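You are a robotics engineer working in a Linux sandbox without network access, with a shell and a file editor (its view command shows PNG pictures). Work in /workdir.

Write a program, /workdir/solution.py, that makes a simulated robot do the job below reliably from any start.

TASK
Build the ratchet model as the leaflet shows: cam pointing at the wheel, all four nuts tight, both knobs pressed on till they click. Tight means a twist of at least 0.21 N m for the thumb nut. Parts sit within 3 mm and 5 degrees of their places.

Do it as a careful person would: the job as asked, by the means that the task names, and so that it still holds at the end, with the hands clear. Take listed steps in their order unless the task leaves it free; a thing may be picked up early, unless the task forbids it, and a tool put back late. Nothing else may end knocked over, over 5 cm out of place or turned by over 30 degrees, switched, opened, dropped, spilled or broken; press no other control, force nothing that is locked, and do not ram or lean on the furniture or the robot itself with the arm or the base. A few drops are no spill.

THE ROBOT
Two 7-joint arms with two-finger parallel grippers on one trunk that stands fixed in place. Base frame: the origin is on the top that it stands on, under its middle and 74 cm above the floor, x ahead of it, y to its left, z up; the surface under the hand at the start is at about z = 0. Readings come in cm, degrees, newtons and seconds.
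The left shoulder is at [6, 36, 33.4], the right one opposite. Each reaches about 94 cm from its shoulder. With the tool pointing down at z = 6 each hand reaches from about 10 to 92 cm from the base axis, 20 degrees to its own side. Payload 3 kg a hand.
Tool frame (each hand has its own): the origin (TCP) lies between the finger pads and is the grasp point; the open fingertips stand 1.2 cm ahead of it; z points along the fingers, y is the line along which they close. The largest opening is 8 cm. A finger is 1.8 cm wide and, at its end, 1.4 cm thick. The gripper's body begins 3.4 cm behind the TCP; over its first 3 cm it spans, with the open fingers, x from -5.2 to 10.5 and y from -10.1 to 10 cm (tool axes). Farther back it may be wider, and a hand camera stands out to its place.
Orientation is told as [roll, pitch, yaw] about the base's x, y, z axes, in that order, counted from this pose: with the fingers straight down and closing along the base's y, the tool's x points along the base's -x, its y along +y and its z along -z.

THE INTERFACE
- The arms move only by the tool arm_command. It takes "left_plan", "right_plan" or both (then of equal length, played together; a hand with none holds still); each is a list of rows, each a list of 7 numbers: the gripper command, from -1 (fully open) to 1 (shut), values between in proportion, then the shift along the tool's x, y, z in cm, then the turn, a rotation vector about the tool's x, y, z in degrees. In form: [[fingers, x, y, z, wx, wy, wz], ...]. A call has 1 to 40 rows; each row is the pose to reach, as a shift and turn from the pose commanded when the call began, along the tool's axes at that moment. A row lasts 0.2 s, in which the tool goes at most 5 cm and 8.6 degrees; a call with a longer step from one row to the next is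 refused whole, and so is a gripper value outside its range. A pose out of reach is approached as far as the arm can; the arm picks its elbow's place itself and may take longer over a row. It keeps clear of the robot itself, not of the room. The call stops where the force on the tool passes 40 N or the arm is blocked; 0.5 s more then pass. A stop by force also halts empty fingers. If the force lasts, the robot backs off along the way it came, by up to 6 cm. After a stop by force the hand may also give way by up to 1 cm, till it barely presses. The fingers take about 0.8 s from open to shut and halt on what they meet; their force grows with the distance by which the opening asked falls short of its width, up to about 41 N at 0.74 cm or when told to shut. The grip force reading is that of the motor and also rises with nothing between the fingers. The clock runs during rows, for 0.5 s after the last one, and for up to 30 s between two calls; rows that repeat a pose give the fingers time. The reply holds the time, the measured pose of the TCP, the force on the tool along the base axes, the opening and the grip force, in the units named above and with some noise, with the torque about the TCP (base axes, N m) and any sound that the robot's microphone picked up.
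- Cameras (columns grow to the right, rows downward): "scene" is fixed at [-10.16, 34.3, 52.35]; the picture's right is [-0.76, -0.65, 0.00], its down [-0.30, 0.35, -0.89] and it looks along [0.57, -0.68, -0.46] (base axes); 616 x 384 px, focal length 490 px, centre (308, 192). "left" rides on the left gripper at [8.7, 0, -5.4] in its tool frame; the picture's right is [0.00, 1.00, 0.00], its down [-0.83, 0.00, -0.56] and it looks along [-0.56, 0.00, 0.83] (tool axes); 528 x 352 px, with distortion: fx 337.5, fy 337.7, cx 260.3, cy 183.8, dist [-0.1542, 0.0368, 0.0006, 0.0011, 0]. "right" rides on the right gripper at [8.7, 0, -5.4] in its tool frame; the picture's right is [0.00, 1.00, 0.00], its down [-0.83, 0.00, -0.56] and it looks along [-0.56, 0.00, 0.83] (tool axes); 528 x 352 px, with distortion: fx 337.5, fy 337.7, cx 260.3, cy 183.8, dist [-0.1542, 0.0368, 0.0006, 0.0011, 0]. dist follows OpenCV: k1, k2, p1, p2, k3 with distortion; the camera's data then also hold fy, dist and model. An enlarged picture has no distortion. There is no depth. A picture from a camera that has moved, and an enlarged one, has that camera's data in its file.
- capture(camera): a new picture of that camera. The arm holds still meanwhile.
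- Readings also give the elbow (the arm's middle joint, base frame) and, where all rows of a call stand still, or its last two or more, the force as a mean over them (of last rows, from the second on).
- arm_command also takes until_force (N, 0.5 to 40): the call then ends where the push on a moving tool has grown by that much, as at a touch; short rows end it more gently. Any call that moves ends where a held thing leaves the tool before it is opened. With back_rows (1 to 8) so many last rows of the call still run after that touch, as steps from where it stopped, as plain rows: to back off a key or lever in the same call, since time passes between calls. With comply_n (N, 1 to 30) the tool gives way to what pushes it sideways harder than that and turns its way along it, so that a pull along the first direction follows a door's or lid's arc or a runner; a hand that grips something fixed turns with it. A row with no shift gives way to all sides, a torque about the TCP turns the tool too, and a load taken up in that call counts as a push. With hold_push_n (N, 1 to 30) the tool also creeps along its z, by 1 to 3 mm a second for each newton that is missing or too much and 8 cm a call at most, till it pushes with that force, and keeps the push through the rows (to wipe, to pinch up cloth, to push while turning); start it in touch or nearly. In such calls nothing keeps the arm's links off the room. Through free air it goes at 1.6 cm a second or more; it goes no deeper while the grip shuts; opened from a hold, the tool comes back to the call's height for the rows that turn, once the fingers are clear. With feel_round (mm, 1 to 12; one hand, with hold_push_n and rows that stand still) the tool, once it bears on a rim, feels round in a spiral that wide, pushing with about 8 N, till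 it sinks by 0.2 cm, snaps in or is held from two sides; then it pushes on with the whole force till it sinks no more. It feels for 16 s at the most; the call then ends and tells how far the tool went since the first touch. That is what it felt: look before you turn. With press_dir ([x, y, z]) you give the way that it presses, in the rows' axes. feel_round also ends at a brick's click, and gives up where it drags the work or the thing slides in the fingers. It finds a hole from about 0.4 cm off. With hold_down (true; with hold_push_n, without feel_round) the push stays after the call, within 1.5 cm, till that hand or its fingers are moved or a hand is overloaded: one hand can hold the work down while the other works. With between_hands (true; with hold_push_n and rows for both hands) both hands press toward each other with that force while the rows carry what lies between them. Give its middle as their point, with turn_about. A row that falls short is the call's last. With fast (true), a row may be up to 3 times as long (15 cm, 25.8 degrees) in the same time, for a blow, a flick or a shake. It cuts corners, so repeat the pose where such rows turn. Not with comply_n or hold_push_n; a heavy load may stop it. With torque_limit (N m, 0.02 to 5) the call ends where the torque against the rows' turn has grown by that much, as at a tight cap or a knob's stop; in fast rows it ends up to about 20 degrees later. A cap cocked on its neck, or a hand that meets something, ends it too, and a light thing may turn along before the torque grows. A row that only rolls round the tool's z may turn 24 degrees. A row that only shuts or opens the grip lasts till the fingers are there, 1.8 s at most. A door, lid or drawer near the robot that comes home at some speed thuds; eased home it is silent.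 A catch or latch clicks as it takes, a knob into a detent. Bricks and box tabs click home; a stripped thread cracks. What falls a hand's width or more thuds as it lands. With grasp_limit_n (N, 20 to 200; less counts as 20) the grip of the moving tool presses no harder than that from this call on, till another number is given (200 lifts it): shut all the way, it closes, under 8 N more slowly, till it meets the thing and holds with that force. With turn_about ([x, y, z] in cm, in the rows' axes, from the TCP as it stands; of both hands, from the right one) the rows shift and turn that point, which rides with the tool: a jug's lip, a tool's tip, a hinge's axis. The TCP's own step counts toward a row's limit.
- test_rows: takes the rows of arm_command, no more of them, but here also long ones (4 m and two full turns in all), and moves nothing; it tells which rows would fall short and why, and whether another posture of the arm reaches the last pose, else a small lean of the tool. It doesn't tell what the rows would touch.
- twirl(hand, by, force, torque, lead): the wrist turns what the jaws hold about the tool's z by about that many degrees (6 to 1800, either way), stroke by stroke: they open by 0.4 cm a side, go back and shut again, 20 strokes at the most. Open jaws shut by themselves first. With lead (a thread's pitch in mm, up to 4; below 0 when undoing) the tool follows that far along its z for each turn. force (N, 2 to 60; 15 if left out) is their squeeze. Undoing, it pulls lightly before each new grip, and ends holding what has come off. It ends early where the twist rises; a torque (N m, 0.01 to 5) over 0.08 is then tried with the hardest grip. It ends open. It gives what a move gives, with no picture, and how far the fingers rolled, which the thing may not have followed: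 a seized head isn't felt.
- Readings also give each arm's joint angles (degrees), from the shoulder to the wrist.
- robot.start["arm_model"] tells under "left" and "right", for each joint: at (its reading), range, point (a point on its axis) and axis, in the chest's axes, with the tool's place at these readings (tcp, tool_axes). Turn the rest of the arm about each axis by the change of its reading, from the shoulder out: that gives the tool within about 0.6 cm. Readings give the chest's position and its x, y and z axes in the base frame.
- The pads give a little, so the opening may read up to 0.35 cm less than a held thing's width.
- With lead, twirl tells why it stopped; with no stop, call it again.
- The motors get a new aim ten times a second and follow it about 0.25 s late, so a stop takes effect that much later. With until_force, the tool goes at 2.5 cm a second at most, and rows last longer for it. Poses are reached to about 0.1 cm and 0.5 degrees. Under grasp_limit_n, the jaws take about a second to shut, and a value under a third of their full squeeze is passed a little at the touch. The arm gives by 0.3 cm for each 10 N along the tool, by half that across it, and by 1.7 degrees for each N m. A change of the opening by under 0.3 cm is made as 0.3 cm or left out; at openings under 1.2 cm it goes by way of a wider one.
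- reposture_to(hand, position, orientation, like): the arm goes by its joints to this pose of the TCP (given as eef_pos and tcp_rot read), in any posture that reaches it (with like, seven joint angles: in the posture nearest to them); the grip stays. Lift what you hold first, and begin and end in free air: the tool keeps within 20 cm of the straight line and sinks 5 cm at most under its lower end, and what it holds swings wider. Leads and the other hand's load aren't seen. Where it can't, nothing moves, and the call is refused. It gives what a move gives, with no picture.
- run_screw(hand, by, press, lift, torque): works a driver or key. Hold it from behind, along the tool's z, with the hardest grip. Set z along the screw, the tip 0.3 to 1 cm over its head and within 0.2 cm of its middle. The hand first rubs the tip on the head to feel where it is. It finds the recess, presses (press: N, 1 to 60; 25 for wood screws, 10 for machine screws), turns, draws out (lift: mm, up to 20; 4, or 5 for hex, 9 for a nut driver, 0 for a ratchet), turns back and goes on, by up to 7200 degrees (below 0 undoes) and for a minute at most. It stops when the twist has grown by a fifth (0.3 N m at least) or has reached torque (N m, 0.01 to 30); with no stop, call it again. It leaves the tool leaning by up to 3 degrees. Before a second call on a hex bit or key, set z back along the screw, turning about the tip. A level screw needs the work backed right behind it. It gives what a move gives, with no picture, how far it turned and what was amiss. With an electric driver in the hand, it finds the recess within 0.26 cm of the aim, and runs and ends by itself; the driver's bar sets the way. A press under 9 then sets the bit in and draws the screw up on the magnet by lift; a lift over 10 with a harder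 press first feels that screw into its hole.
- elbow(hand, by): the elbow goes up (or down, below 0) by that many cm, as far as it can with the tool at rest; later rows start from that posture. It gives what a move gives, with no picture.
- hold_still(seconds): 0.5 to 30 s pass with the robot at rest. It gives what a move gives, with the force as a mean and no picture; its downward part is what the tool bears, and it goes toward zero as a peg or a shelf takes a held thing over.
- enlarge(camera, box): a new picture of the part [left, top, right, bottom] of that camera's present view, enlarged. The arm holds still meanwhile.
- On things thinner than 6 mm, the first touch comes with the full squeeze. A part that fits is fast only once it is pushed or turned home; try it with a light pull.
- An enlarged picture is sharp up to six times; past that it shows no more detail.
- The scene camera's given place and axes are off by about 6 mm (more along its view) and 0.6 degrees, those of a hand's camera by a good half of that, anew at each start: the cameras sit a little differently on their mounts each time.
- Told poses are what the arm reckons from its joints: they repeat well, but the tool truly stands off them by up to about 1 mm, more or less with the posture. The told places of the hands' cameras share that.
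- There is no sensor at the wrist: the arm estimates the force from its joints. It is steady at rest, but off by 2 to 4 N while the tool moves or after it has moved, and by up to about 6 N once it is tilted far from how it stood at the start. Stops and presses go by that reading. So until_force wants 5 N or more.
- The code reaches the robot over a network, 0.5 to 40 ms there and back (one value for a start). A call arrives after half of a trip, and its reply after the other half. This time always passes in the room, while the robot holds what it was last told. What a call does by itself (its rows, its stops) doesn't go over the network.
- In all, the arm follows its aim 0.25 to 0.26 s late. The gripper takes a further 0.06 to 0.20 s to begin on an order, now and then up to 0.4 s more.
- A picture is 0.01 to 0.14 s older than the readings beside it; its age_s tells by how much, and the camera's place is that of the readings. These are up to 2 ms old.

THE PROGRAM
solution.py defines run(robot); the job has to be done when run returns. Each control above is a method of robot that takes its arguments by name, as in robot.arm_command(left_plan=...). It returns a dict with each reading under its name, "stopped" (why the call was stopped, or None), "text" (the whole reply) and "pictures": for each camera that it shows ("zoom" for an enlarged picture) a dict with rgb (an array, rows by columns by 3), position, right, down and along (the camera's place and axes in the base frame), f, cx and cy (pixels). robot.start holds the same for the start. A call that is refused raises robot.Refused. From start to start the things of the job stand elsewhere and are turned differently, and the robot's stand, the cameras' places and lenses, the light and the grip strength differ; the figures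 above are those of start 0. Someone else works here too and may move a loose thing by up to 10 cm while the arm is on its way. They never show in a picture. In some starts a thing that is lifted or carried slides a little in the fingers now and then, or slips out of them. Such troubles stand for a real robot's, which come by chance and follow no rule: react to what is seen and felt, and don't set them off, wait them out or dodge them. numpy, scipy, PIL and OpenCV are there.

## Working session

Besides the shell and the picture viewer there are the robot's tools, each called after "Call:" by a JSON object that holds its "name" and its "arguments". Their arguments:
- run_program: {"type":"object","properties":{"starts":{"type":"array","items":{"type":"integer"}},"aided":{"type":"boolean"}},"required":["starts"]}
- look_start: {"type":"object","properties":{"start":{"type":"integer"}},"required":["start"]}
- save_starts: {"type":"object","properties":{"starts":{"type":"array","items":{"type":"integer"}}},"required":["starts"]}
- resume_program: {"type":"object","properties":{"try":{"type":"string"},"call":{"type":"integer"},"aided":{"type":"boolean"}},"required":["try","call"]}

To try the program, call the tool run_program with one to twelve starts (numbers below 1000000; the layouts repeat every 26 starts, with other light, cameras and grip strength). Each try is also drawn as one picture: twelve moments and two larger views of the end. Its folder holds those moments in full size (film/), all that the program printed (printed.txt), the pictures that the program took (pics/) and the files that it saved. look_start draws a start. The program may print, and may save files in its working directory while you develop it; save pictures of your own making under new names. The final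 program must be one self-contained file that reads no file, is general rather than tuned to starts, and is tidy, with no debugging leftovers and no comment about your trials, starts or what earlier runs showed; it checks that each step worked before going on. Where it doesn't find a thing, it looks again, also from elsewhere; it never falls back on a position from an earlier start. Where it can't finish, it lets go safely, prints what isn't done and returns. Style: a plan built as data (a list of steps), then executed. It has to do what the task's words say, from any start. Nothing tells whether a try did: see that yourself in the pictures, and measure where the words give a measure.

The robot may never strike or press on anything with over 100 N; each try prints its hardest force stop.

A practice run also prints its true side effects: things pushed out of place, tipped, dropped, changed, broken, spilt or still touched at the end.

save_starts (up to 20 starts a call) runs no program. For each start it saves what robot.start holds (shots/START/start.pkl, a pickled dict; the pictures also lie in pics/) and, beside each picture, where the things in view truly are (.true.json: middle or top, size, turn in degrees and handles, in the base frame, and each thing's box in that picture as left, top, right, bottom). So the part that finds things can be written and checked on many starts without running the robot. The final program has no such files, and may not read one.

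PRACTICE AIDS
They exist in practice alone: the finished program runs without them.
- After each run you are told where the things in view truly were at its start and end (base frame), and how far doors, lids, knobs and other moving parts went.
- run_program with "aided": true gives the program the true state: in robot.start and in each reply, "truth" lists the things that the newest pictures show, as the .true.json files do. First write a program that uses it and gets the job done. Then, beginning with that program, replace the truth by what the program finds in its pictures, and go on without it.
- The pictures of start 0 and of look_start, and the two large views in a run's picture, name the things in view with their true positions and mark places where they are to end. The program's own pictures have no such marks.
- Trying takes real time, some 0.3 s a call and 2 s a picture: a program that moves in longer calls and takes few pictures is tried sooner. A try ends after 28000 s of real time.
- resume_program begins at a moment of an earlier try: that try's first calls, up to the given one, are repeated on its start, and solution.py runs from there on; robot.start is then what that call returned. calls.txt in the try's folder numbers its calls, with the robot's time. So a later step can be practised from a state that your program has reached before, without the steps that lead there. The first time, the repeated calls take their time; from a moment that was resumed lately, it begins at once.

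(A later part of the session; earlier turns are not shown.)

```bash
cd /workdir; cat src/8_planner*
```

```text
# ---------------------------------------------------------------- ways to take a thing and to put it down

CARRY_HEIGHT = 10.5    # of a part's underside above the table: clear of the studs and shafts
# ways out from a grasp, as (across the closing line, up); the later ones serve where there is no room for the first
LIFTS = ((0, CARRY_HEIGHT), (6, CARRY_HEIGHT), (-6, CARRY_HEIGHT), (0, 5), (8, 7), (-8, 7))
LEANS = (0, 12, -12, 24, -22, 36, -30, 45, 52, 58)


@dataclass
class Approach:
    """A pose at which the hand works, and the posture in free air from which the arm goes straight to it."""
    tool: np.ndarray
    joints: np.ndarray
    hover: np.ndarray
    lift: np.ndarray
    opening: float
    cost: float


@dataclass
class Way:
    """One hold that serves both to take a thing and to put it down.  A rough one turns the thing as it shuts."""
    arm: Arm
    thing: Thing
    take: Approach
    put: Approach
    rough: bool = False


def grip_for(kind, yaw, lean):
    """The tool's pose in a part's frame: leaning about the closing line, with the fingertips at their height."""
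    depth = FINGERTIP * np.cos(np.radians(lean)) + 0.9 * abs(np.sin(np.radians(lean)))
    return upright(0, 0, kind.tips + depth, yaw) @ pose(axes=turn("y", lean) @ FINGERS_DOWN)


def turned_round(kind, frame):
    """The poses that are as good as this one for a part of this kind."""
    return [frame] if kind.closing else [frame @ upright(0, 0, 0, yaw) for yaw in range(0, 360, 15)]


def stances(arms, leans):
    """Pairs of an arm and a lean: upright before leaning, the first arm before the second."""
    return sorted(itertools.product(arms, leans), key=lambda pair: abs(pair[1]) + 20 * arms.index(pair[0]))


def release_opening(kind):
    return kind.width + 0.45


class Planner:
    """Finds ways for a hand to come down on one thing and on the place where it is to go."""

    def __init__(self, room, thing):
        room.update([thing])
        self.room, self.thing, self.kind = room, thing, thing.kind
        self.others = [other for other in room.things if other is not thing]
        self.feet = np.vstack([GUARDS[GUARD_LINK == 0] + (x, y, 0.1 - room.level, 0) for x, y in SHOULDERS.values()])
        self.near, self.wide = grown(room.fixtures, 0.25), grown(room.fixtures, 1)

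    def hand_cost(self, tool, opening, also=()):
        """0 where the hand has room, more where it is cramped, None where it does not fit."""
        points = carry(tool, hand_points(opening))
        wall = self.room.to_walls(points).min()
        if length(tool[:2, 3]) < 25:
            wall = min(wall, 0.5 + ball_gaps(points, np.zeros(len(points)), MAST[:22, :3], MAST[:22, 3]))
        if wall < 0.6 or (points[:, 2] - at_cells(self.near, points)).min() < 0.15:
            return None
        hand = GUARDS[GUARD_LINK == HAND]
        shoulder = ball_gaps(carry(tool, hand[:, :3]), hand[:, 3], self.feet[:, :3], self.feet[:, 3])
        gap = min([1, shoulder - 0.3] + [thing.clearance(points) for thing in (*self.others, *also)
                         if apart(thing.frame, tool) < thing.kind.extent + 14])
        if gap < 0.15:
            return None
        return 10.0 * (wall < 1.6) + 10.0 * ((points[:, 2] - at_cells(self.wide, points)).min() < 0.15) + 20 * (1 - gap)

    def approaches(self, arm, tools, openings, lifts, also=(), extra_cost=lambda tool: 0):
        """Ways to reach any of some tool poses from above, the cheap ones first."""
        fitting = []
        for tool in (tool for tool in tools if all(np.abs((tool - failed) * (2, 2, 2, 0.3)).max() > 0.2 for failed in arm.failed)):
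            fits = [(cost + 4 * rank + extra_cost(tool), opening) for rank, opening in enumerate(openings)
                    if (cost := self.hand_cost(tool, opening, also)) is not None]
            fitting += [(*min(fits), tool)] if fits else []
        fitting.sort(key=lambda fit: fit[0])
        for (rank, (across, up)), first in itertools.product(enumerate(lifts), range(0, len(fitting), 24)):
            batch = fitting[first:first + 24]
            postures = [arm.chain.postures(tool) for _, _, tool in batch]
            shifts = np.array([across * np.cross(tool[:3, 1], (0, 0, 1)) + (0, 0, up) for _, _, tool in batch])
            joints, which = np.vstack(postures), np.repeat(range(len(batch)), list(map(len, postures)))
            hovers, costs = arm.rises(joints, shifts[which])
            costs = costs + np.array([cost for cost, _, _ in batch])[which] + 8 * rank
            for k in sorted((np.where(which == index, costs, np.inf).argmin() for index in set(which[costs < np.inf])),
                            key=lambda k: costs[k]):
                (_, opening, tool), lift = batch[which[k]], shifts[which[k]]
                if all(self.hand_cost(pose(share * lift) @ tool, opening, also) is not None
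                       and (not across or self.clears(share * lift)) for share in (0.12, 0.25, 0.45, 0.7, 1)):
                    yield Approach(tool, joints[k], hovers[k], lift, opening, costs[k])

    def clears(self, shift):
        """Whether the thing, so shifted, stays clear of the others."""
        points = carry(self.thing.frame, np.vstack([prism.corners() for prism in self.kind.prisms])) + shift
        return all(thing.clearance(points) > 0.4 for thing in self.others)

    def puts(self, arm, grip, goals, **preference):
        tools = [frame @ grip for goal in goals for frame in turned_round(self.kind, goal)]
        return self.approaches(arm, tools, [release_opening(self.kind)], [(0, CARRY_HEIGHT - goals[0][2, 3])], **preference)

    def ways(self, arms, start, goals, leans=LEANS):
        """Proper holds that take the thing from a pose to any of some goals, best first."""
        kind = self.kind
        for arm, lean in stances(arms, leans):
            found = []
            for grip in (grip_for(kind, yaw, lean) for yaw in kind.closing or (0,)):
                tools, openings = [frame @ grip for frame in turned_round(kind, start)], (kind.width + 1.6, kind.width + 0.8)
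                takes = list(itertools.islice(self.approaches(arm, tools, openings, LIFTS, [Thing(kind, start)]), 3))
                put = next(self.puts(arm, grip, goals), None) if takes else None
                found += [Way(arm, self.thing, take, put) for take in takes if put]
            yield from sorted(found, key=lambda way: way.take.cost + way.put.cost)

    def sweep(self, arm):
        """An upright hold on a round thing from which the hand can turn far, and how far it can."""
        grip, opening, angles = grip_for(self.kind, 0, 0), self.kind.width + 0.8, np.arange(-155.0, 156, 5)
        tools, options = [frame @ grip for frame in turned_round(self.kind, self.thing.frame)], []
        for approach in self.approaches(arm, tools, [opening], [(0, CARRY_HEIGHT - self.thing.frame[2, 3])]):
            turns = angles[angles >= approach.joints[6]] - approach.joints[6]
            joints = approach.joints + turns[:, None] * np.eye(7)[6]
            free = (arm.gap(joints, working=True, other=arm.other.rest) > 0.7) & np.array(
                [self.hand_cost(tool, opening) is not None for tool in arm.chain.tool(joints)], bool)
            stroke = turns[np.logical_and.accumulate(free)].max(initial=0)
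            options += [(approach.cost + 6000 / stroke, approach, stroke)] if stroke > 60 else []
        return min(options, key=lambda option: option[0], default=None)

    def rough_ways(self, arms, spots):
        """Holds at any turn and off the middle, for a thing in a tight corner: the shutting fingers pull it in."""
        kind, yaws = self.kind, range(0, 360, 15)
        for arm, lean in stances(arms, LEANS):
            grip = raised(grip_for(kind, 0, lean), 0.7 - kind.tips if kind in (BLOCK, SPACER) else 0)
            tools = [self.thing.frame @ upright(along, 0, 0, yaw) @ pose((ahead, aside, 0)) @ grip for along in kind.spine
                     for yaw in yaws for aside in (0, 1.3, -1.3, 2.4, -2.4) for ahead in (0, 0.5, -0.5)]
            tools = [tool for tool in tools if all(self.hand_cost(tool, opening) is not None for opening in (2.0, 4.5))]
            takes = self.approaches(arm, tools, (4.5, 6.2, OPEN), LIFTS, [self.thing],
                                    lambda tool: 3 * length(tool[:2, 3] - carry(self.thing.frame, kind.middle)[:2]))
            for take in itertools.islice(takes, 3):
                puts = (put for spot in spots for put in self.approaches(
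                    arm, [upright(*spot, yaw) @ grip for yaw in yaws], [OPEN], LIFTS[:1]))
                yield from (Way(arm, self.thing, take, put, rough=True) for put in itertools.islice(puts, 1))

    def free_spots(self, arms, reserved):
        """Places on the table with room for the thing and for a hand, the most open one first."""
        heights = np.maximum(self.room.heights([self.thing]), reserved * np.float32(BASE.height))
        clear, open_above = (ndimage.distance_transform_edt(heights <= limit) * CELL for limit in (0, 4.5))
        clear = clear - self.kind.extent
        robot = np.min([length(MAP[..., :2] - foot) for foot in [(0, 0)] + [arm.chain.foot[:2, 3] for arm in arms]], 0)
        scores = np.minimum.reduce([4 * clear, open_above, self.room.to_walls(MAP), robot - 11]).clip(None, 12)
        scores -= 0.05 * length(MAP[..., :2] - (34, -25)) + 99 * ((clear < 1) | (scores < 3) | (MAP[..., 0] < 14))
        for _ in range(6):
            spot = MAP[np.unravel_index(scores.argmax(), CELLS)]
            if scores.max() > -50:
                yield spot
            scores[length(MAP - spot) < 8] = -99

    def relays(self, arms, goal, leans, reserved=False):
        """Holds that take the thing to a free spot, from which another hold takes it to its goal if it has one."""
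        spots = []
        for spot in self.free_spots(arms, reserved):
            stops = [upright(*spot, yaw) for yaw in range(0, 360, 30 if self.kind.closing else 360)]
            stops = [stop for stop in stops if goal is None or any(self.ways(arms, stop, [goal], leans))]
            if stops:
                spots.append(spot)
                yield from self.ways(arms, self.thing.frame, stops)
        yield from self.rough_ways(arms, spots) if spots else ()


# ---------------------------------------------------------------- drawing the base out to where the hands can work on it

GRIP_ON_POSTS = [(*MAIN_POST, FACE + 1.6)] + [(*stud, FACE + 5.8) for stud in STUDS]
# places on the base, and how far from a shoulder they must be for the work on them
ROOM_FOR_WORKS, ROOM_FOR_SPACERS, ROOM_FOR_NUTS = (PAWL_PINS + BLOCK_PINS + [MAIN_POST], 21.0), (STUDS, 17.5), (STUDS, 22.5)
POST_OPENING = 3.0
GYRATION = 66.0    # cm squared: how the base's friction is spread, and so how readily it turns when it is drawn


@dataclass
class Haul:
    """A straight pull on one of the base's posts."""
    arm: Arm
    post: np.ndarray
    take: Approach
    shift: np.ndarray
    swept: np.ndarray     # the cells of the map that it needs free
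    blockers: list


def crowding(room, arms, frames, need, spare=0.0):
    """For each pose of the base: by how many cm some places on it are too near the robot's body or the fixed things."""
    places, radius = need
    places = np.array([carry(frame, [(*place, 0) for place in places]) for frame in frames])
    shoulders = np.min([length(places[..., :2] - arm.chain.foot[:2, 3]) for arm in arms], 0)
    tall = np.minimum(at_cells(ndimage.distance_transform_edt(room.fixtures < 9) * CELL, places), room.to_walls(places) - 6)
    room_left = np.min([shoulders - radius, length(places) - min(radius - 4, 15.5), tall - 7], 0)
    return (spare - room_left).clip(0).sum(1)


def drawn_along(frame, post, way, distance):
    """The poses that the base takes, cm by cm, when one of its posts is drawn along a direction."""
    frames = [frame]
    for _ in range(distance):
        place = carry(frames[-1], post) * (1, 1, 0)
        lever = place[:2] - frames[-1][:2, 3]
        spin = np.degrees((lever[0] * way[1] - lever[1] * way[0]) / (GYRATION + lever @ lever))
        frames.append(upright(*place + way, spin) @ pose(-place) @ frames[-1])
    return frames


def hauls(room, arms, base, need):
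    """Pulls that bring the base nearer to meeting a need for room, best first."""
    planner, slab, options = Planner(room, base), BASE.prisms[0], []
    rim = np.vstack([np.linspace(a, b, 8) for a, b in zip(slab.corners([0]), np.roll(slab.corners([0]), 1, 0))])
    outlines = [np.vstack([carry(thing.frame, prism.corners([0])) for prism in thing.kind.prisms]) for thing in planner.others]
    points, firsts = np.vstack(outlines), np.cumsum([0] + list(map(len, outlines)))[:-1]
    for post, heading in itertools.product(np.array(GRIP_ON_POSTS), range(0, 360, 15)):
        way = turn("z", heading)[:, 0]
        frames = drawn_along(base.frame, post, way, 14)
        gaps = np.array([length((np.abs(carry(inverse(frame), points)[:, :2]) - slab.outline[0]).clip(0)) for frame in frames])
        gaps = np.minimum.reduceat(gaps, firsts, axis=1)
        blocking = np.logical_or.accumulate(gaps < np.minimum(gaps[0] - 0.3, 2.5 + 0.1 * np.arange(15)[:, None]))
        stuck = np.logical_or.accumulate([at_cells(planner.wide, carry(frame, rim)).any() for frame in frames])
        pushed = max(0, (base.frame[:3, :3] @ post) @ -way)
        options += [(blocking[n] @ [2.5 + 0.6 * thing.kind.extent for thing in planner.others] + (0.3 + 0.05 * pushed) * n, post, heading, frames[:n + 1], blocking[n])
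                    for n in range(2, 15) if not stuck[n]]
    ends = [option[3][-1] for option in options] + [base.frame]
    now, later = (crowding(room, arms, ends, need, spare=1.2) for need in (need, ROOM_FOR_NUTS))
    costs = 8 * now[:-1] + 0.6 * later[:-1].clip(None, 20) + 3 * (later[:-1] > 1) + [option[0] for option in options]
    for index in (index for index in np.argsort(costs)[:200] if now[index] < 0.7 * now[-1]):
        _, post, heading, frames, blocking = options[index]
        shift, blockers = (len(frames) - 1) * turn("z", heading)[:, 0], list(itertools.compress(planner.others, blocking))
        planner.others = [thing for thing in room.things if thing is not base and thing not in blockers]
        tools = [upright(*carry(base.frame, post), heading + side) @ pose(axes=FINGERS_DOWN) for side in (90, 270)]
        tools = [tool for tool in tools if all(
            planner.hand_cost(pose(share * shift) @ tool, POST_OPENING, [Thing(BASE, frame)]) is not None
            for share, frame in zip(np.linspace(0, 1, len(frames)), frames))]
        for arm in arms:
            for take in planner.approaches(arm, tools, [POST_OPENING], [(0, CARRY_HEIGHT + 1 - post[2])], [base]):
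                path, possible = arm.chain.follow(take.joints[None], shift)
                if (possible and arm.gap(path, working=True, other=arm.other.rest).min() > 0.5
                        and arm.rises(path[-1], take.lift)[1] < np.inf):
                    swept = np.max([outline_mask(Thing(BASE, frame), slab)[0] for frame in frames], 0)
                    yield Haul(arm, post, take, shift, grown(swept, 4), blockers)
        planner.others = [thing for thing in room.things if thing is not base]
```

```bash
cd /workdir; sed -n 1,330p src/9_job*
```

```text
# ---------------------------------------------------------------- the work

IN_HAND = (0.15, 0.15, 0.05, 0, 0, 2)
SLID_IN_HAND = (0.3, 0.08, 0.3, 0.5, 4, 1.5)
ON_SEAT = (0.05, 0.05, 0.5, 0, 0, 10)
HAUL_LIFT = 0.8    # the base slides evenly only while the corner that is drawn is eased off the table
THREAD_LEAD = 0.125 / 360    # cm for each degree
OVERTURN = 120    # how far a nut is turned past the end of its thread before it is tried
TEST_ROLL, TIGHT_TWIST = 60, 0.1    # degrees; N m that the arm still reads on average once the fingers have slid
TRIES = 8


@dataclass
class Place:
    """Where a part belongs on the base."""
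    kind: Kind
    seat: np.ndarray    # its pose when it is home
    entry: float        # height of the top of what it goes onto
    rest: float = 0.0   # how high over its seat it stays until it is screwed or pressed home


class Builder:
    """Carries out the steps of the plan."""

    def __init__(self, robot):
        self.room = Room()
        self.scene = Scene(self.room)
        self.arms = [Arm(robot, side, self.room) for side in ("right", "left")]
        self.arms[0].other, self.arms[1].other = self.arms[::-1]
        for arm in self.arms:
            arm.camera = Camera(arm)
        self.arm = self.arms[0]    # the one at work
        self.origin = None         # where its load was taken up
        self.target = np.eye(4)    # the pose that it last set out for

    @property
    def base(self):
        return self.scene.things(BASE)[0]

    def seated(self, place):
        """The part that has been put in a place, if any."""
        return next((thing for thing in self.scene.things(place.kind)
                     if thing.seat is not None and apart(thing.seat, place.seat) < 1), None)

    # ------------------------------------------------------------ looking

    def clear_up(self):
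        """Take both hands from wherever they start to their resting places, high over the table."""
        balls = np.vstack([arm.chain.balls(arm.joints) for arm in self.arms])
        radii = np.tile(BALLS[:, 3], 2) + 2
        near_walls = [(np.array([0.0, 1.0]), -52.0), (np.array([-1.0, 0.0]), -72.0)]
        self.room.walls = [(normal, min(offset, (balls[:, :2] @ normal - radii).min())) for normal, offset in near_walls]
        for arm in self.arms[::-1]:
            if arm.tool[2, 3] < TALLEST + 6:
                arm.move(raised(arm.tool, TALLEST + 6 - arm.tool[2, 3]), until_force=15)
            arm.travel(arm.rest)
        self.room.walls = near_walls

    def survey(self):
        """Find the wall, the fixed things and the parts, and measure the right hand's camera on the base."""
        scene, camera = self.scene, self.arm.camera
        if not scene.stations:
            self.clear_up()
        self.room.things, scene.sightings = [], []
        for eye, target in (((34, -36, 52), (36, -46, 0)), ((38, -32, 56), (38, -54, 0)), ((30, -26, 50), (32, -40, 0))):
            views = scene.look_from(camera, eye, target)
            if wall := side_wall(*table_masks(views)[:2]):
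                break
        else:
            raise Trouble("the table's edge was not found")
        self.room.walls[0], scene.stations = wall, [views]
        scene.scan(camera, views)
        for x, y, target_x, target_y in STATIONS:
            with suppress(Trouble):
                scene.stations.append(scene.look_from(camera, (x, wall[1] + y, 48), (target_x, wall[1] + target_y, 0)))
                scene.scan(camera, scene.stations[-1])
        scene.chart()
        scene.search(camera, self.arm.tool[:3, 3], [BASE])
        if not scene.things(BASE):
            raise Trouble("the base was not found")
        scene.calibrate(camera)
        scene.chart()
        if scene.missing():
            scene.search(camera, self.arm.tool[:3, 3])
            scene.chart()

    def use(self, arm):
        """Make an arm the working one."""
        self.room.update([arm.load])
        arm.other.travel(arm.other.rest, tolerance=4)
        self.arm = arm
        if not arm.camera.calibrated:
            self.scene.look_from(arm.camera, (34, -8, 50), (34, -12, 0))
            self.scene.calibrate(arm.camera)

    def close_up(self, thing, margin):
        return self.arm.camera.close(carry(thing.frame, thing.kind.middle), min(thing.kind.reach + margin, 6))

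    def measure_base(self, views):
        base, others, slack = self.base, self.scene.others(self.base), (0.5, 0.5, 0.08, 0.1, 0.1, 2)
        match = refine(BASE, base.frame, views, others, slack)
        if match.support < 0.8:
            match = max(match, locate(BASE, base.frame, views, others, 1.0, slack), key=lambda match: match.support)
        if DEBUG: DEBUG('base', views, BASE, base.frame, [match])
        if match.support < 0.6:
            raise Astray(base)
        self.scene.move_base(match.frame)

    def measure_seated(self, thing, overhead=False):
        """See how a part sits on the base; returns how far it is from its seat."""
        if overhead:
            self.scene.look_over(self.arm.camera, carry(thing.frame, thing.kind.middle), height=26)
        self.measure_base([self.arm.camera.wide()])
        views = [self.close_up(thing, 1.0)] + [self.arm.camera.wide() for _ in range(thing.kind is COVER)]
        others = self.scene.others(thing)
        match = max(refine(thing.kind, thing.frame, views, others, ON_SEAT),
                    locate(thing.kind, thing.frame, views, others, 0.5, ON_SEAT), key=lambda match: match.support)
        if DEBUG: DEBUG('placed', views, thing.kind, thing.frame, [match])
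        error = unscrew(inverse(thing.frame) @ match.frame)
        if match.support > 0.45 and match.shown > 0.04 and length(error[:2]) < 0.3:
            return error
        if overhead:
            raise Astray(thing, "is not in its place")
        return self.measure_seated(thing, overhead=True)

    def check_hold(self):
        """See how the load sits in the fingers."""
        arm, thing = self.arm, self.arm.load
        views = [self.close_up(thing, 0.8)]
        match = locate(thing.kind, thing.frame, views, reach=0.3, slack=IN_HAND)
        if match.support < 0.7:
            slid = locate(thing.kind, thing.frame, views, reach=1.0, slack=SLID_IN_HAND, tool=arm.tool)
            match = slid if slid.support > match.support + 0.25 else match
        if DEBUG: DEBUG('hold', views, thing.kind, thing.frame, [match])
        if match.support > 0.5:
            arm.grip, thing.frame = inverse(arm.tool) @ match.frame, match.frame

    # ------------------------------------------------------------ taking and putting down

    def come_over(self, arm, approach):
        self.use(arm)
        self.target = approach.tool
        arm.travel(approach.hover)
        if not arm.load:
            arm.set_fingers(approach.opening)
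        arm.settle()

    def first_approach(self, planner, tools, opening, lift, extra_cost=lambda tool: 0):
        for arm in self.arms:
            for approach in planner.approaches(arm, tools, [opening], [(0, lift)], extra_cost=extra_cost):
                return arm, approach
        raise Trouble(f"the {planner.kind.name} is out of reach")

    def descend(self, approach, tool):
        """Go down from over a pose to it, with empty fingers; tells whether the way was free."""
        arm = self.arm
        arm.move(pose(0.75 * approach.lift) @ tool)
        for force in (8, 9):
            if not arm.move(tool, until_force=force)["stopped"] or arm.tool[2, 3] < tool[2, 3] + 0.2:
                return True
        arm.failed.append(approach.tool)
        return False

    def take(self, way):
        arm, thing, approach, kind = way.arm, way.thing, way.take, way.thing.kind
        grip, others = inverse(thing.frame) @ approach.tool, self.scene.others(thing)

        def note(match, least):
            if match.support < least:
                raise Astray(thing)
            thing.frame = match.frame if kind.closing else pose(match.frame[:3, 3], thing.frame[:3, :3])

        self.come_over(arm, approach)
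        views = [self.close_up(thing, 1.2)] + [arm.camera.wide() for _ in range(kind is COVER)]
        match = locate(kind, thing.frame, views, others)
        if match.support < 0.75:
            rival = recognise(kind, views, carry(thing.frame, kind.middle), 2, others)
            match = rival if rival and rival.support > match.support + 0.1 else match
        if DEBUG: DEBUG('hover', views, kind, thing.frame, [match])
        note(match, 0.35)
        change = unscrew(inverse(approach.tool) @ thing.frame @ grip)
        if length(change[:3]) > 1.2 or length(change[3:]) > 12:
            raise Trouble(f"the {kind.name} stands otherwise than was thought")
        if not self.descend(approach, thing.frame @ grip):
            raise Astray(thing)
        if not way.rough:
            views.append(self.close_up(thing, 0.6))
            near = locate(kind, thing.frame, views[-1:], others, 0.3)
            if DEBUG: DEBUG('grasp', views, kind, thing.frame, [near])
            if near.support < 0.12:
                raise Astray(thing)
            start = near.frame if near.support > 0.4 else thing.frame
            note(refine(kind, start, views, others, (0.2, 0.2, 0.1, 0, 0, 2), (0.2, 0.1)), 0.3)
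            arm.move(thing.frame @ grip)
        arm.set_fingers(0)
        if DEBUG: print('   width', arm.width, arm.settle()[arm.side + '_finger_force'])
        if arm.width < 0.7 or not (way.rough or -0.8 < arm.width - kind.width < 0.25):
            raise Astray(thing, "is not between the fingers")
        if way.rough:
            thing.frame = pose(arm.tool[:3, 1] * ((arm.tool - thing.frame)[:3, 3] @ arm.tool[:3, 1])) @ thing.frame
        arm.load, arm.grip = thing, inverse(arm.tool) @ thing.frame
        self.origin = Approach(arm.tool, arm.joints, approach.hover, approach.lift, approach.opening, 0)
        if arm.shift(approach.lift)["stopped"]:
            raise Trouble(f"the {kind.name} caught on something")

    def set_down(self, approach):
        """Put the load on the table, and look where it stands."""
        arm, thing = self.arm, self.arm.load
        self.come_over(arm, approach)
        arm.move(pose(0.15 * approach.lift) @ approach.tool, until_force=10)
        arm.move(raised(approach.tool, 0.6), until_force=10)
        arm.move(raised(approach.tool, -0.3), step=0.3, until_force=7)
        arm.load, thing.frame = None, upright(*thing.frame[:2, 3], 0, yaw_of(thing.frame))
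        arm.set_fingers(min(arm.width + 0.8, max(approach.opening, arm.width + 0.5)))
        arm.move(pose(approach.lift) @ approach.tool)
        self.room.update()
        return thing

    def relay(self, way):
        self.take(way)
        thing = self.set_down(way.put)
        if way.rough:
            self.scene.review(self.arm.camera, thing.frame[:3, 3], [thing])

    def fetch(self, place):
        """Take up a part for a place, in a hold that will put it there."""
        leans = (0,) if place.kind is NUT else LEANS
        for _ in range(4):
            goal = self.base.frame @ place.seat
            self.scene.search(self.arm.camera, goal[:3, 3], [place.kind])
            loose = sorted((thing for thing in self.scene.things(place.kind) if thing.seat is None),
                           key=lambda thing: apart(thing.frame, goal))
            if not loose:
                raise Trouble(f"no {place.kind.name} was found")
            planners = [Planner(self.room, thing) for thing in loose]
            if way := first(way for planner in planners for way in planner.ways(self.arms, planner.thing.frame, [goal], leans)):
                return self.take(way)
            if way := first(way for planner in planners for way in planner.relays(self.arms, goal, leans)):
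                self.relay(way)
            elif not self.make_room(([place.seat[:2, 3]], 26.0)):
                break
        raise Trouble(f"no way was found to bring the {place.kind.name} to its place")

    # ------------------------------------------------------------ building

    def make_room(self, need):
        """Draw the base away from the robot's body until some places on it can be worked on; tells whether it was moved."""
        for count in range(8):
            if not crowding(self.room, self.arms, [self.base.frame], need)[0]:
                break
            haul = first(hauls(self.room, self.arms, self.base, need))
            if not haul:
                break
            if not haul.blockers:
                self.draw_base(haul)
            for thing in haul.blockers:
                way = first(Planner(self.room, thing).relays(self.arms, None, LEANS, haul.swept))
                if not way:
                    raise Trouble(f"the {thing.kind.name} cannot be moved out of the base's way")
                self.relay(way)
        return count > 0

    def draw_base(self, haul):
        arm, base = haul.arm, self.base
        grip = inverse(base.frame) @ haul.take.tool
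        self.come_over(arm, haul.take)
        self.measure_base([arm.camera.wide()])
        if not self.descend(haul.take, base.frame @ grip):
            raise Astray(base, "is in the hand's way")
        arm.set_fingers(0)
        if not 0.5 < arm.width < 1.4:
            raise Astray(base, "is not between the fingers")
        start, pieces = arm.tool, int(length(haul.shift) / 4) + 1
        arm.shift((0, 0, HAUL_LIFT), step=0.2)
        for _ in range(pieces):
            if arm.shift(haul.shift / pieces, step=0.15)["stopped"] or arm.width < 0.5:
                arm.failed.append(haul.take.tool)
                break
            if DEBUG: print('   drawn', arm.force, arm.width, (arm.tool - start)[:3, 3].round(1))
        else:
            arm.shift((0, 0, -HAUL_LIFT), step=0.2)
        arm.set_fingers(POST_OPENING)
        place = arm.tool[:3, 3] * (1, 1, 0)
        arm.shift(haul.take.lift + (0, 0, start[2, 3] - arm.tool[2, 3]))
        distance = round(length(place[:2] - start[:2, 3]))
        spin = yaw_of(drawn_along(base.frame, haul.post, haul.shift / length(haul.shift), distance)[-1])
        guesses = [upright(*place, spin + error) @ pose(-haul.post * (1, 1, 0)) for error in (0, 10, -10, 20, -20)]
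        self.scene.move_base(guesses[0])
        self.room.update()
        self.scene.find_base(self.scene.look_over(arm.camera, base.frame[:3, 3]), guesses)
        if DEBUG: print('   base turned', wrapped(yaw_of(base.frame) - spin).round(), 'more than thought')

    def bring(self, place):
        """Carry the load to just above what it goes onto; returns the seat that it is lined up with, and the approach."""
        arm, thing = self.arm, self.arm.load
        middle = self.base.frame[:2, 3]
        approach = first(Planner(self.room, thing).puts(
            arm, inverse(arm.grip), [self.base.frame @ place.seat], extra_cost=lambda tool: tool[:2, 0] @ (middle - tool[:2, 3])))
        if not approach:
            raise Trouble(f"this hold does not bring the {thing.kind.name} to its place")
        seat = inverse(self.base.frame) @ approach.tool @ arm.grip
        seat = place.seat if thing.kind.closing else pose(place.seat[:3, 3], turn("z", yaw_of(seat)))

        def go_to(height, **guards):
            return arm.move(raised(self.base.frame @ seat, height - seat[2, 3]) @ inverse(arm.grip), **guards)

        self.come_over(arm, approach)
        self.check_hold()
        views = [arm.camera.wide()]
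        self.measure_base(views)
        arm.failed.append(approach.tool)
        go_to(CARRY_HEIGHT - 1.5)
        go_to(place.entry + 0.7, until_force=10)
        self.check_hold()
        self.measure_base(views + [arm.camera.wide()])
        go_to(place.entry + 0.3, step=0.3)
        return seat, approach

    def lower(self, place, seat):
        """Let the load down its post, feeling for the way in if it comes to stand on the rim."""
        arm, thing = self.arm, self.arm.load
        goal = raised(self.base.frame @ seat, place.rest)
        rim = place.entry - goal[2, 3]
        for force in (7, 10, 10, 12):
            arm.move(raised(goal, -0.25) @ inverse(arm.grip), step=0.3, until_force=force)
            height = thing.frame[2, 3] - goal[2, 3]
            if DEBUG: print('   down %.2f' % height, arm.force)
            if height < 0.15:
```

```bash
cd /workdir; sed -n 330,600p src/9_job*; cat dev/build.py dev/tail_log.py dev/off.py dev/ed.py dev/lg.py
```

```text
            if height < 0.15:
                return
            if force == 10 and height > rim - min(0.5, rim / 2):
                arm.play(np.zeros((3, 6)), hold_push_n=8, feel_round=3, press_dir=(-arm.tool[2, :3]).tolist())
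                if thing.frame[2, 3] < goal[2, 3] + height - 0.15:
                    goal = pose((*thing.frame[:2, 3], goal[2, 3]), goal[:3, :3])
        if height > rim - min(0.7, rim / 2):
            raise Trouble(f"the {thing.kind.name} does not go onto its post")

    def put(self, place):
        """Fetch a part, put it on its post, and see that it sits well; if it does not, it counts as loose again."""
        thing = self.seated(place)
        if not thing:
            self.fetch(place)
            arm, thing = self.arm, self.arm.load
            seat, approach = self.bring(place)
            self.lower(place, seat)
            arm.load, thing.seat = None, raised(seat, place.rest)
            self.scene.move_base(self.base.frame)
            arm.set_fingers(release_opening(thing.kind))
            arm.shift(approach.lift)
            arm.set_fingers(OPEN)
        try:
            error = self.measure_seated(thing)
        except Astray as trouble:
            trouble.thing.seat = None
            raise
        if DEBUG: print('   placed', error[[0, 1, 2, 5]].round(2))
        if error[2] > 0.4 or (thing.kind.closing and abs(error[5]) > 3.5):
            thing.frame, thing.seat = thing.frame @ screw(error), None
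            raise Trouble(f"the {thing.kind.name} does not sit well")

    def mean_twist(self):
        """The twist against the hand as it rolls on in small steps."""
        readings = []
        for _ in range(TEST_ROLL // 3):
            self.arm.roll(3)
            readings.append(self.arm.twist)
        if DEBUG: print('   twists %.3f' % np.mean(readings), np.round(readings, 2))
        return np.mean(readings)

    def tighten(self, place):
        """Screw a nut down stroke by stroke, until it holds against the hardest grip and the fingers slide round it."""
        nut = self.seated(place)
        planner = Planner(self.room, nut)
        options = [(option, arm) for arm in self.arms if (option := planner.sweep(arm))]
        if not options:
            raise Trouble("there is no room to turn the nut")
        (_, approach, stroke), arm = min(options, key=lambda pair: pair[0][0] + 25 * self.arms.index(pair[1]))
        grip = inverse(nut.frame) @ approach.tool
        self.come_over(arm, approach)
        self.measure_base([arm.camera.wide()])
        if not self.descend(approach, nut.frame @ grip):
            raise Astray(self.base, "is in the hand's way")
        idle = self.mean_twist()
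        arm.roll(-TEST_ROLL)
        to_go = (nut.seat[2, 3] - place.seat[2, 3]) / THREAD_LEAD
        while to_go > -1800:
            arm.move(nut.frame @ grip, step=0.3)
            start = arm.joints[6]
            arm.set_fingers(0)
            if abs(arm.width - NUT.width) > 0.4:
                raise Astray(self.base, "has no nut between the fingers")
            if to_go < -OVERTURN and self.mean_twist() - idle > TIGHT_TWIST:
                break
            roll = min(stroke - (arm.joints[6] - start), max(to_go + OVERTURN + 20, 180 if to_go < -OVERTURN else 0))
            arm.roll(roll, 0.1 + np.clip(to_go, 0, roll) * THREAD_LEAD, torque_limit=0.8)
            to_go -= max(arm.joints[6] - start, 20)
            nut.seat = pose(place.seat[:3, 3] + (0, 0, max(to_go, 0) * THREAD_LEAD), nut.seat[:3, :3])
            self.scene.move_base(self.base.frame)
            if DEBUG: print('   stroke %.0f/%.0f togo %.0f z %.2f' % (arm.joints[6] - start, stroke, to_go, arm.tool[2, 3]), arm.force, arm.twist)
            arm.set_fingers(approach.opening)
            arm.roll(start - arm.joints[6], -0.1)
        else:
            raise Trouble("the nut does not come tight")
        arm.set_fingers(approach.opening)
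        arm.shift(approach.lift + (0, 0, place.rest))
        arm.set_fingers(OPEN)
        error = self.measure_seated(nut)
        if DEBUG: print('   nut home', error[[0, 1, 2]].round(2))
        if error[2] > 0.3:
            nut.seat = raised(nut.seat, error[2])
            raise Trouble("the nut is not down on the cover")

    def press(self, place):
        """Press a knob down its shaft with shut fingers until it clicks."""
        knob = self.seated(place)
        planner, top = Planner(self.room, knob), pose((0, 0, place.kind.height + FINGERTIP), FINGERS_DOWN)
        tools = [frame @ top for frame in turned_round(place.kind, knob.frame)]
        arm, approach = self.first_approach(planner, tools, 0, 3.0)
        grip = inverse(knob.frame) @ approach.tool
        self.come_over(arm, approach)
        self.measure_base([arm.camera.wide()])
        arm.move(raised(knob.frame @ grip, 0.5), until_force=10)
        clicked = False
        for force in (28, 33):
            reply = arm.move(raised(knob.frame @ grip, -1.8), step=0.08, until_force=force)
            clicked = "snap" in reply["text"] or "click" in reply["text"]
            if DEBUG: print('   pressed', clicked, arm.force, (arm.tool - knob.frame @ grip)[:3, 3].round(2))
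            arm.move(raised(knob.frame @ grip, 0.5))
            if clicked:
                break
        arm.move(pose(approach.lift) @ knob.frame @ grip)
        if not clicked:
            raise Trouble(f"the {knob.kind.name} did not click")
        knob.seat = pose(place.seat[:3, 3], knob.seat[:3, :3])

    def aim(self, cam_place, knob_place):
        """See that the cam still points at the wheel; if not, turn it back by its knob."""
        cam, knob = self.seated(cam_place), self.seated(knob_place)
        for _ in range(5):
            self.room.update()
            error = self.measure_seated(cam, overhead=True)[5]
            if DEBUG: print('   cam off by %.1f' % error)
            if abs(error) < 2:
                return
            grip, planner = grip_for(knob.kind, 0, 0), Planner(self.room, knob)
            tools = [frame @ grip for frame in turned_round(knob.kind, knob.frame)]
            arm, approach = self.first_approach(planner, tools, knob.kind.width + 0.8, 4.0,
                                                lambda tool: 0.2 * abs(wrapped(yaw_of(tool) - yaw_of(tools[0]))))
            grip = inverse(knob.frame) @ approach.tool
            self.come_over(arm, approach)
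            self.measure_base([arm.camera.wide()])
            if not self.descend(approach, knob.frame @ grip):
                raise Astray(self.base, "is in the hand's way")
            arm.set_fingers(0)
            arm.roll(error)
            arm.set_fingers(approach.opening)
            arm.shift(approach.lift)
            arm.set_fingers(OPEN)
        raise Trouble("the cam does not point at the wheel")

    def withdraw(self):
        self.room.update()
        for arm in (self.arm, self.arm.other):
            arm.travel(arm.rest)

    # ------------------------------------------------------------ when something goes wrong

    def back_off(self):
        """Let go of what is not carried, rise from the work, and put any load back where it came from."""
        arm = self.arm
        if not arm.load and arm.fingers == 1 and arm.width > 0.3:
            arm.set_fingers(arm.width + 0.7)
        with suppress(Trouble):
            lowest = arm.load.frame[2, 3] if arm.load else arm.tool[2, 3] - 2
            if lowest < CARRY_HEIGHT:
                arm.move(raised(arm.tool, CARRY_HEIGHT - lowest))
        return [self.set_down(self.origin)] if arm.load else []

    def recover(self, trouble):
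        """Back off and bring what is known of the table up to date."""
        if isinstance(trouble, Refusal):
            self.arm.failed.append(self.target)
            self.arm.caution += 0.4
        doubted, scene = self.back_off(), self.scene
        if not self.arm.camera.calibrated:
            self.use(self.arms[0])
        if not self.arm.camera.calibrated:
            return
        thing = getattr(trouble, "thing", None)
        self.arm.set_fingers(OPEN)
        if thing and thing.kind is not BASE and thing.seat is None:
            doubted.append(thing)
        else:
            scene.find_base(scene.look_over(self.arm.camera, self.base.frame[:3, 3]))
        for thing in doubted:
            scene.review(self.arm.camera, thing.frame[:3, 3], [thing])
            scene.search(self.arm.camera, thing.frame[:3, 3], [thing.kind])

    def attempt(self, step):
        """Carry out a step, with several tries; returns the last trouble if it could not be done."""
        trouble = None
        for arm in self.arms:
            arm.failed, arm.caution = [], 0.0
        for _ in range(TRIES):
            try:
                if trouble:
                    self.recover(trouble)
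                step.action(self, *step.arguments)
                return None
            except Trouble as error:
                print(f"{step.words}: {error}")
                trouble = error
        return trouble


# ---------------------------------------------------------------- the plan

@dataclass
class Step:
    words: str
    action: object
    arguments: tuple = ()


def first(items):
    return next(iter(items), None)


def putting(place, where):
    return Step(f"put the {place.kind.name} {where}", Builder.put, (place,))


STATIONS = [(32, 42, 34, 40), (34, 70, 36, 70), (22, 55, 14, 55), (26, 18, 18, 14), (52, 15, 56, 11)]
STUD_TOP = FACE + 5.7
CAM_PLACE = Place(CAM, upright(*CAM_PIN, FACE), FACE + 2.2)
NUTS = [Place(NUT, upright(*stud, 5.88), STUD_TOP, rest=0.74) for stud in STUDS]
KNOBS = [Place(YELLOW_KNOB, upright(*CAM_PIN, 6.1), FACE + 5.8, rest=0.18),
         Place(PURPLE_KNOB, upright(*MAIN_POST, 6.1), FACE + 6.0, rest=0.18)]
PLAN = [
    Step("find the parts", Builder.survey),
    Step("make room for the works", Builder.make_room, (ROOM_FOR_WORKS,)),
    putting(Place(BUSH, upright(*MAIN_POST, FACE), FACE + 2.8), "on the main post"),
    putting(Place(WHEEL, upright(*MAIN_POST, FACE + 1.0), FACE + 2.8), "on the bush"),
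    putting(Place(GREEN_PAWL, upright(*PAWL_PINS[0], FACE), FACE + 2.2), "on its pin"),
    putting(Place(RED_PAWL, upright(*PAWL_PINS[1], FACE), FACE + 2.2), "on its pin"),
    putting(CAM_PLACE, "between the pawls, pointing at the wheel"),
    putting(Place(BLOCK, upright(1.8, 5.2, FACE), FACE + 1.6), "beside the green pawl"),
    putting(Place(BLOCK, upright(1.8, -5.2, FACE, 180), FACE + 1.6), "beside the red pawl"),
    Step("make room for the spacers", Builder.make_room, (ROOM_FOR_SPACERS,)),
    *(putting(Place(SPACER, upright(*stud, FACE), STUD_TOP), f"on stud {n}") for n, stud in enumerate(STUDS, 1)),
    putting(Place(COVER, upright(0, 0, FACE + 3.8), FACE + 6.0), "on the spacers"),
    Step("make room for the nuts", Builder.make_room, (ROOM_FOR_NUTS,)),
    *(step for n, place in enumerate(NUTS, 1)
      for step in (putting(place, f"on stud {n}"), Step(f"tighten nut {n}", Builder.tighten, (place,)))),
    *(step for place in KNOBS
      for step in (putting(place, "on its shaft"), Step(f"press the {place.kind.name} on", Builder.press, (place,)))),
    Step("see that the cam points at the wheel", Builder.aim, (CAM_PLACE, KNOBS[0])),
    Step("take the hands clear", Builder.withdraw),
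]


def run(robot):
    builder = Builder(robot)
    for number, step in enumerate(PLAN):
        if builder.attempt(step):
            with suppress(Trouble):
                builder.back_off()
                builder.withdraw()
            print("Not done: " + "; ".join(step.words for step in PLAN[number:]) + ".")
            return
    print("The ratchet model is built.")
import sys,glob
# usage: build.py [extra tail file]; without: the final program
src=''.join(open(f).read() for f in sorted(glob.glob('/workdir/src/[0-9]*.py')))
open('/workdir/dev/lib.py','w').write(src+'DEBUG=None\n')
for t in sys.argv[1:]: src+='\n\n'+open(t).read()
open('/workdir/solution.py','w').write(src)
import os,pickle,time,traceback,glob,copy,builtins
np.set_printoptions(suppress=True,precision=2,linewidth=200)
def pack(v):
    return dict(png=cv2.imencode('.jpg',v.rgb,[1,96])[1],tool=v.tool,opening=v.opening,joints=v.joints,other=v.other_joints,focal=v.focal,middle=v.middle,side=v.camera.arm.side,mount=v.camera.mount.copy(),tint=v.camera.tint)
LOG=[]; B=None; CK=[]; CLOCK=[0]; TRUTH=[[]]; DBG=open('dbg.txt','w'); NOTES=[]
def print(*a):
    builtins.print('%4.0f'%CLOCK[0],*a,file=DBG,flush=True)
    if a and not str(a[0]).startswith((' ','=')): NOTES.append('%.0f %s'%(CLOCK[0],' '.join(map(str,a))))
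WORD={'base':'base','bush':'bush','wheel':'wheel','green pawl':'green','red pawl':'red m','cam':'cam','spring block':'block','spacer':'spacer','cover':'model cover','thumb nut':'nut','yellow knob':'yellow k','purple knob':'purple'}
def true_of(kind,frame):
    c=[t for t in TRUTH[0] if WORD[kind.name] in t['name']]
    return min(c,key=lambda t:length(np.array(t['centre'])-frame[:3,3]),default=None)
def DEBUG(tag,views,kind,frame,matches):
    LOG.append(dict(tag=tag,clock=CLOCK[0],views=[pack(v) for v in (views[:1] if tag=='identify' else views)],kind=kind.name,frame=frame,things=[(t.kind.name,t.frame) for t in B.room.things],matches=[(m.kind.name,m.frame,m.support,m.shown,m.score) for m in matches if m],truth=TRUTH[0]))
    m=max(filter(None,matches),key=lambda m:m.score,default=None)
    if not m: return
    t=true_of(m.kind,m.frame)
    print('  ',len(LOG)-1,tag,m.kind.name,np.r_[m.frame[:3,3],yaw_of(m.frame)],'d',np.r_[(m.frame-frame)[:3,3],wrapped(yaw_of(m.frame)-yaw_of(frame))],'%.2f/%.2f'%(m.support,m.shown),'' if not t else 'T %s %s t%s'%(t['centre'],t['yaw'],t.get('tilt')))
_read=Arm.read
def _r(self,reply):
    CLOCK[0]=reply['clock']
    if reply.get('stopped') and 'as much as was asked' not in reply['stopped']: print('   STOP',reply['stopped'][:110])
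    if 'heard' in reply.get('text',''): print('   SOUND',reply['text'].split('heard')[1][:40].split('\n')[0])
    return _read(self,reply)
Arm.read=_r
_cut=Camera.cut
def _k(self,box):
    reply=self.arm.robot.enlarge(camera=self.arm.side,box=[int(e) for e in box]); TRUTH[0]=reply.get('truth',[]); return View(reply['pictures']['zoom'],self)
Camera.cut=_k
_take=Builder.take
def _t(self,w):
    print('  take',w.thing.kind.name,w.arm.side,'lean %.0f lift %s cost %.0f/%.0f'%((180-tilt_of(w.take.tool))*np.sign(w.take.tool[2,0]),w.take.lift,w.take.cost,w.put.cost),'ROUGH'*w.rough); _take(self,w)
Builder.take=_t
def state(B):
    return dict(things=[(t.kind.name,t.frame,t.support,t.seat) for t in B.room.things],walls=list(B.room.walls),fixtures=B.room.fixtures,cams=[(a.camera.mount,a.camera.tint,a.camera.calibrated) for a in B.arms],
      data=[{k:v for k,v in a.camera.data.items() if k!='rgb'} for a in B.arms],joints=B.arms[0].joints.copy(),fingers=[a.fingers for a in B.arms],clock=CLOCK[0],arm=B.arms.index(B.arm),level=B.room.level)
def checkpoint(i):
    B.arms[0].call('hold_still',seconds=0.55); CK.append(dict(step=i,**state(B))); print('== step',i,PLAN[i].words if i<len(PLAN) else '')
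def restore(robot):
    for f in sorted(glob.glob('/workdir/runs/*/ckpt.pkl'))[::-1]:
        if f.split('start')[-1].split('/')[0]!=os.getcwd().split('start')[-1]: continue
        for c in sorted(pickle.load(open(f,'rb')),key=lambda c:abs(c['clock']-robot.start['clock'])):
            if abs(c['clock']-robot.start['clock'])<2+.03*c['clock'] and length(Chain('right').tool(c['joints'])[:3,3]-robot.start['right_eef_pos'])<1.5:
                print('restored',f[14:17],c['step'],c['clock'],robot.start['clock'])
                robot.start['pictures']={s:dict(d,rgb=np.zeros((352,528,3),'u1')) for s,d in zip(('right','left'),c['data'])}
                B=Builder(robot); KN={k.name:k for k in KINDS}; B.arm=B.arms[c['arm']]
                B.room.things=[Thing(KN[n],f,s,seat) for n,f,s,seat in c['things']]; B.room.walls=c['walls']; B.room.fixtures=c['fixtures']
                for a,cam,fi in zip(B.arms,c['cams'],c['fingers']): a.camera.mount,a.camera.tint,a.camera.calibrated=cam; a.fingers=fi
                B.room.level=c['level']
                for a in B.arms: a.chain.foot,a.tool=raised(a.chain.foot,-c['level']),raised(a.tool,-c['level'])
                B.room.update(); return B,c['step']
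    raise SystemExit('no checkpoint %s %s'%(robot.start['clock'],robot.start['right_eef_pos']))
def dump():
    if B.scene.stations: pickle.dump([[pack(v) for v in g] for g in B.scene.stations],open('survey.pkl','wb'))
    pickle.dump(dict(log=LOG,**state(B)),open('log.pkl','wb')); pickle.dump(CK,open('ckpt.pkl','wb'))
def run(robot):
    global B
    t=time.time(); i=0
    if robot.start['clock']>0: B,i=restore(robot)
    else: B=Builder(robot)
    try:
        for i in range(i,min(len(PLAN),int(globals().get('LAST',99)))):
            if i: checkpoint(i)
            if B.attempt(PLAN[i]): print('GAVE UP',i); break
            if i==0 and B.scene.missing(): print('missing',[k.name for k in B.scene.missing()])
        else: print('DONE')
    except Exception: print(traceback.format_exc()[-420:])
    print('real %.0fs'%(time.time()-t)); dump(); builtins.print(' | '.join(NOTES)[-900:])
import os,sys,time,pickle,glob,json,re; sys.path.insert(0,'/workdir/dev')
from lib import *
from mont import mont
np.set_printoptions(precision=2,suppress=True,linewidth=170)
class Obj: pass
def world(s):
    r=Obj(); r.start=pickle.load(open(f'/workdir/shots/{s%26}/start.pkl','rb')); r.Refused=RuntimeError
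    room=Room(); R=Arm(r,'right',room); L=Arm(r,'left',room); R.other,L.other=L,R
    return room,{'right':Camera(R),'left':Camera(L)}
def unpack(d,cams):
    v=View.__new__(View); v.camera=cams[d['side']]; v.told=d['tool']; v.opening=d['opening']; v.joints=d['joints']; v.other_joints=d['other']
    v.rgb=cv2.imdecode(d['png'],1); v.size=np.array(v.rgb.shape[1::-1]); v.focal=d['focal']; v.middle=d['middle']
    return v
def survey(s):
    f=sorted(glob.glob(f'/workdir/runs/*_start{s}/survey.pkl'))[-1]
    room,cams=world(s)
    return room,cams,[[unpack(d,cams) for d in g] for g in pickle.load(open(f,'rb'))]
def bgr(v,gain=1): return np.clip(v.rgb[:,:,::-1]*float(gain),0,255).astype('u1').copy()
def truth(s):
    seen={}
    for f in glob.glob(f'/workdir/shots/{s%26}/pics/*.true.json'):
        d=json.load(open(f))
        for t in (d if isinstance(d,list) else d.get('things',d)): seen[(t['name'],tuple(t['centre']))]=t
    return list(seen.values())
def overlay(v,kind,frame,others=(),gain=1.3,k=1,reach=0.1):
    im=bgr(v,gain)
    if k!=1: im=cv2.resize(im,None,fx=k,fy=k,interpolation=cv2.INTER_CUBIC)
    e=find_edges(v,kind,frame,others,reach)
    if len(e.points)==0: return im
    ok=e.strong&(np.abs(e.misses(frame))<np.hypot(.05,1.2*e.scales))
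    for (u,w),o in zip((v.project(carry(frame,e.points))+.5)*k-.5,ok): cv2.circle(im,(int(round(u)),int(round(w))),1,(0,255,0) if o else (0,0,255),-1)
    return im
KN={k.name:k for k in KINDS}
def lastrun(s): return sorted(glob.glob(f'/workdir/runs/*_start{s}'))[-1]
def mapimg(s,D):
    room,cams,G=survey(s); top=0;n=0
    for g in G:
        a,seen=flatten(g,lambda v:v.smooth,MAP); top=top+a*seen[...,None]; n=n+seen
    im=np.clip(top/np.maximum(n,1)[...,None]*1.3,0,255)[...,::-1].astype('u1').copy()
    f=D['fixtures']>0; im[f]=im[f]*0.6+np.array([0,0,90])
    for nrm,o in D['walls']: im[np.abs(MAP[...,:2]@nrm-o)<.2]=(0,255,255)
    for name,fr,*_ in D["things"]:
        for p in KN[name].prisms:
            cv2.polylines(im,[np.int32(cell_of(carry(fr,p.corners([0])))[:,::-1]*16)],True,(255,255,0),1,shift=4)
    return im[::-1,::-1].copy()
def loadlog(s):
    D=pickle.load(open((s if isinstance(s,str) else lastrun(s))+'/log.pkl','rb')); return D
def logviews(l,s=0):
    room,cams=world(s); vs=[unpack(d,cams) for d in l['views']]
    vs[0].camera.mount=l['views'][0]['mount'].copy(); vs[0].camera.tint=l['views'][0]['tint']; return vs
def logover(l,i=-1,gain=1.3):
    vs=logviews(l); m=max(l['matches'],key=lambda m:m[4]) if l['matches'] else (l['kind'],l['frame'],0,0)
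    oth=[Thing(KN[n],f) for n,f in l['things'] if not (n==m[0] and apart(f,m[1])<1.5)]
    im=overlay(vs[i],KN[m[0]],m[1],oth,gain); cv2.putText(im,'%s %s %.2f'%(l['tag'],m[0],m[2]),(3,14),0,.5,(0,255,255),1); return im
def builder(run,step=None):
    d=rundir(run); s=int(d.split('start')[-1])
    c=loadlog(d) if step is None else [c for c in pickle.load(open(d+'/ckpt.pkl','rb')) if c['step']==step][0]
    r=Obj(); r.start=pickle.load(open(f'/workdir/shots/{s%26}/start.pkl','rb')); r.Refused=RuntimeError
    B=Builder(r); B.room.things=[Thing(KN[n],f,s,seat) for n,f,s,seat in c['things']]; B.room.walls=c['walls']; B.room.fixtures=c['fixtures']
    for a in B.arms: a.joints=a.rest.copy()
    B.room.update(); return B
def rundir(run): return '/workdir/runs/'+run if os.path.isdir('/workdir/runs/'+run) else sorted(glob.glob('/workdir/runs/%s*'%run))[-1]
def sub(f,a,b,n=1):
    f='/workdir/'+f; s=open(f).read(); assert s.count(a)>=1,(f,a); assert n==0 or s.count(a)==n,(f,a,s.count(a)); open(f,'w').write(s.replace(a,b))
def between(f,a,b,new):
    f='/workdir/'+f; s=open(f).read(); assert s.count(a)==1,(f,a,s.count(a)); i=s.index(a); j=s.index(b,i) if b else len(s); open(f,'w').write(s[:i]+new+s[j:])
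# lg.py RUN:index[:view] ... : montage of logged views
from off import *
ims=[]
for a in sys.argv[1:]:
    r,i,*v=a.split(':'); r=r.replace('.','_start'); ims.append(cv2.resize(logover(loadlog(rundir(r))['log'][int(i)],int(v[0]) if v else -1),(450,300),interpolation=cv2.INTER_AREA))
c=min(3,len(ims)) if len(ims)!=4 else 2
while len(ims)%c: ims.append(ims[0]*0)
cv2.imwrite('/workdir/v/a.png',np.vstack([np.hstack(ims[i:i+c]) for i in range(0,len(ims),c)]))
```

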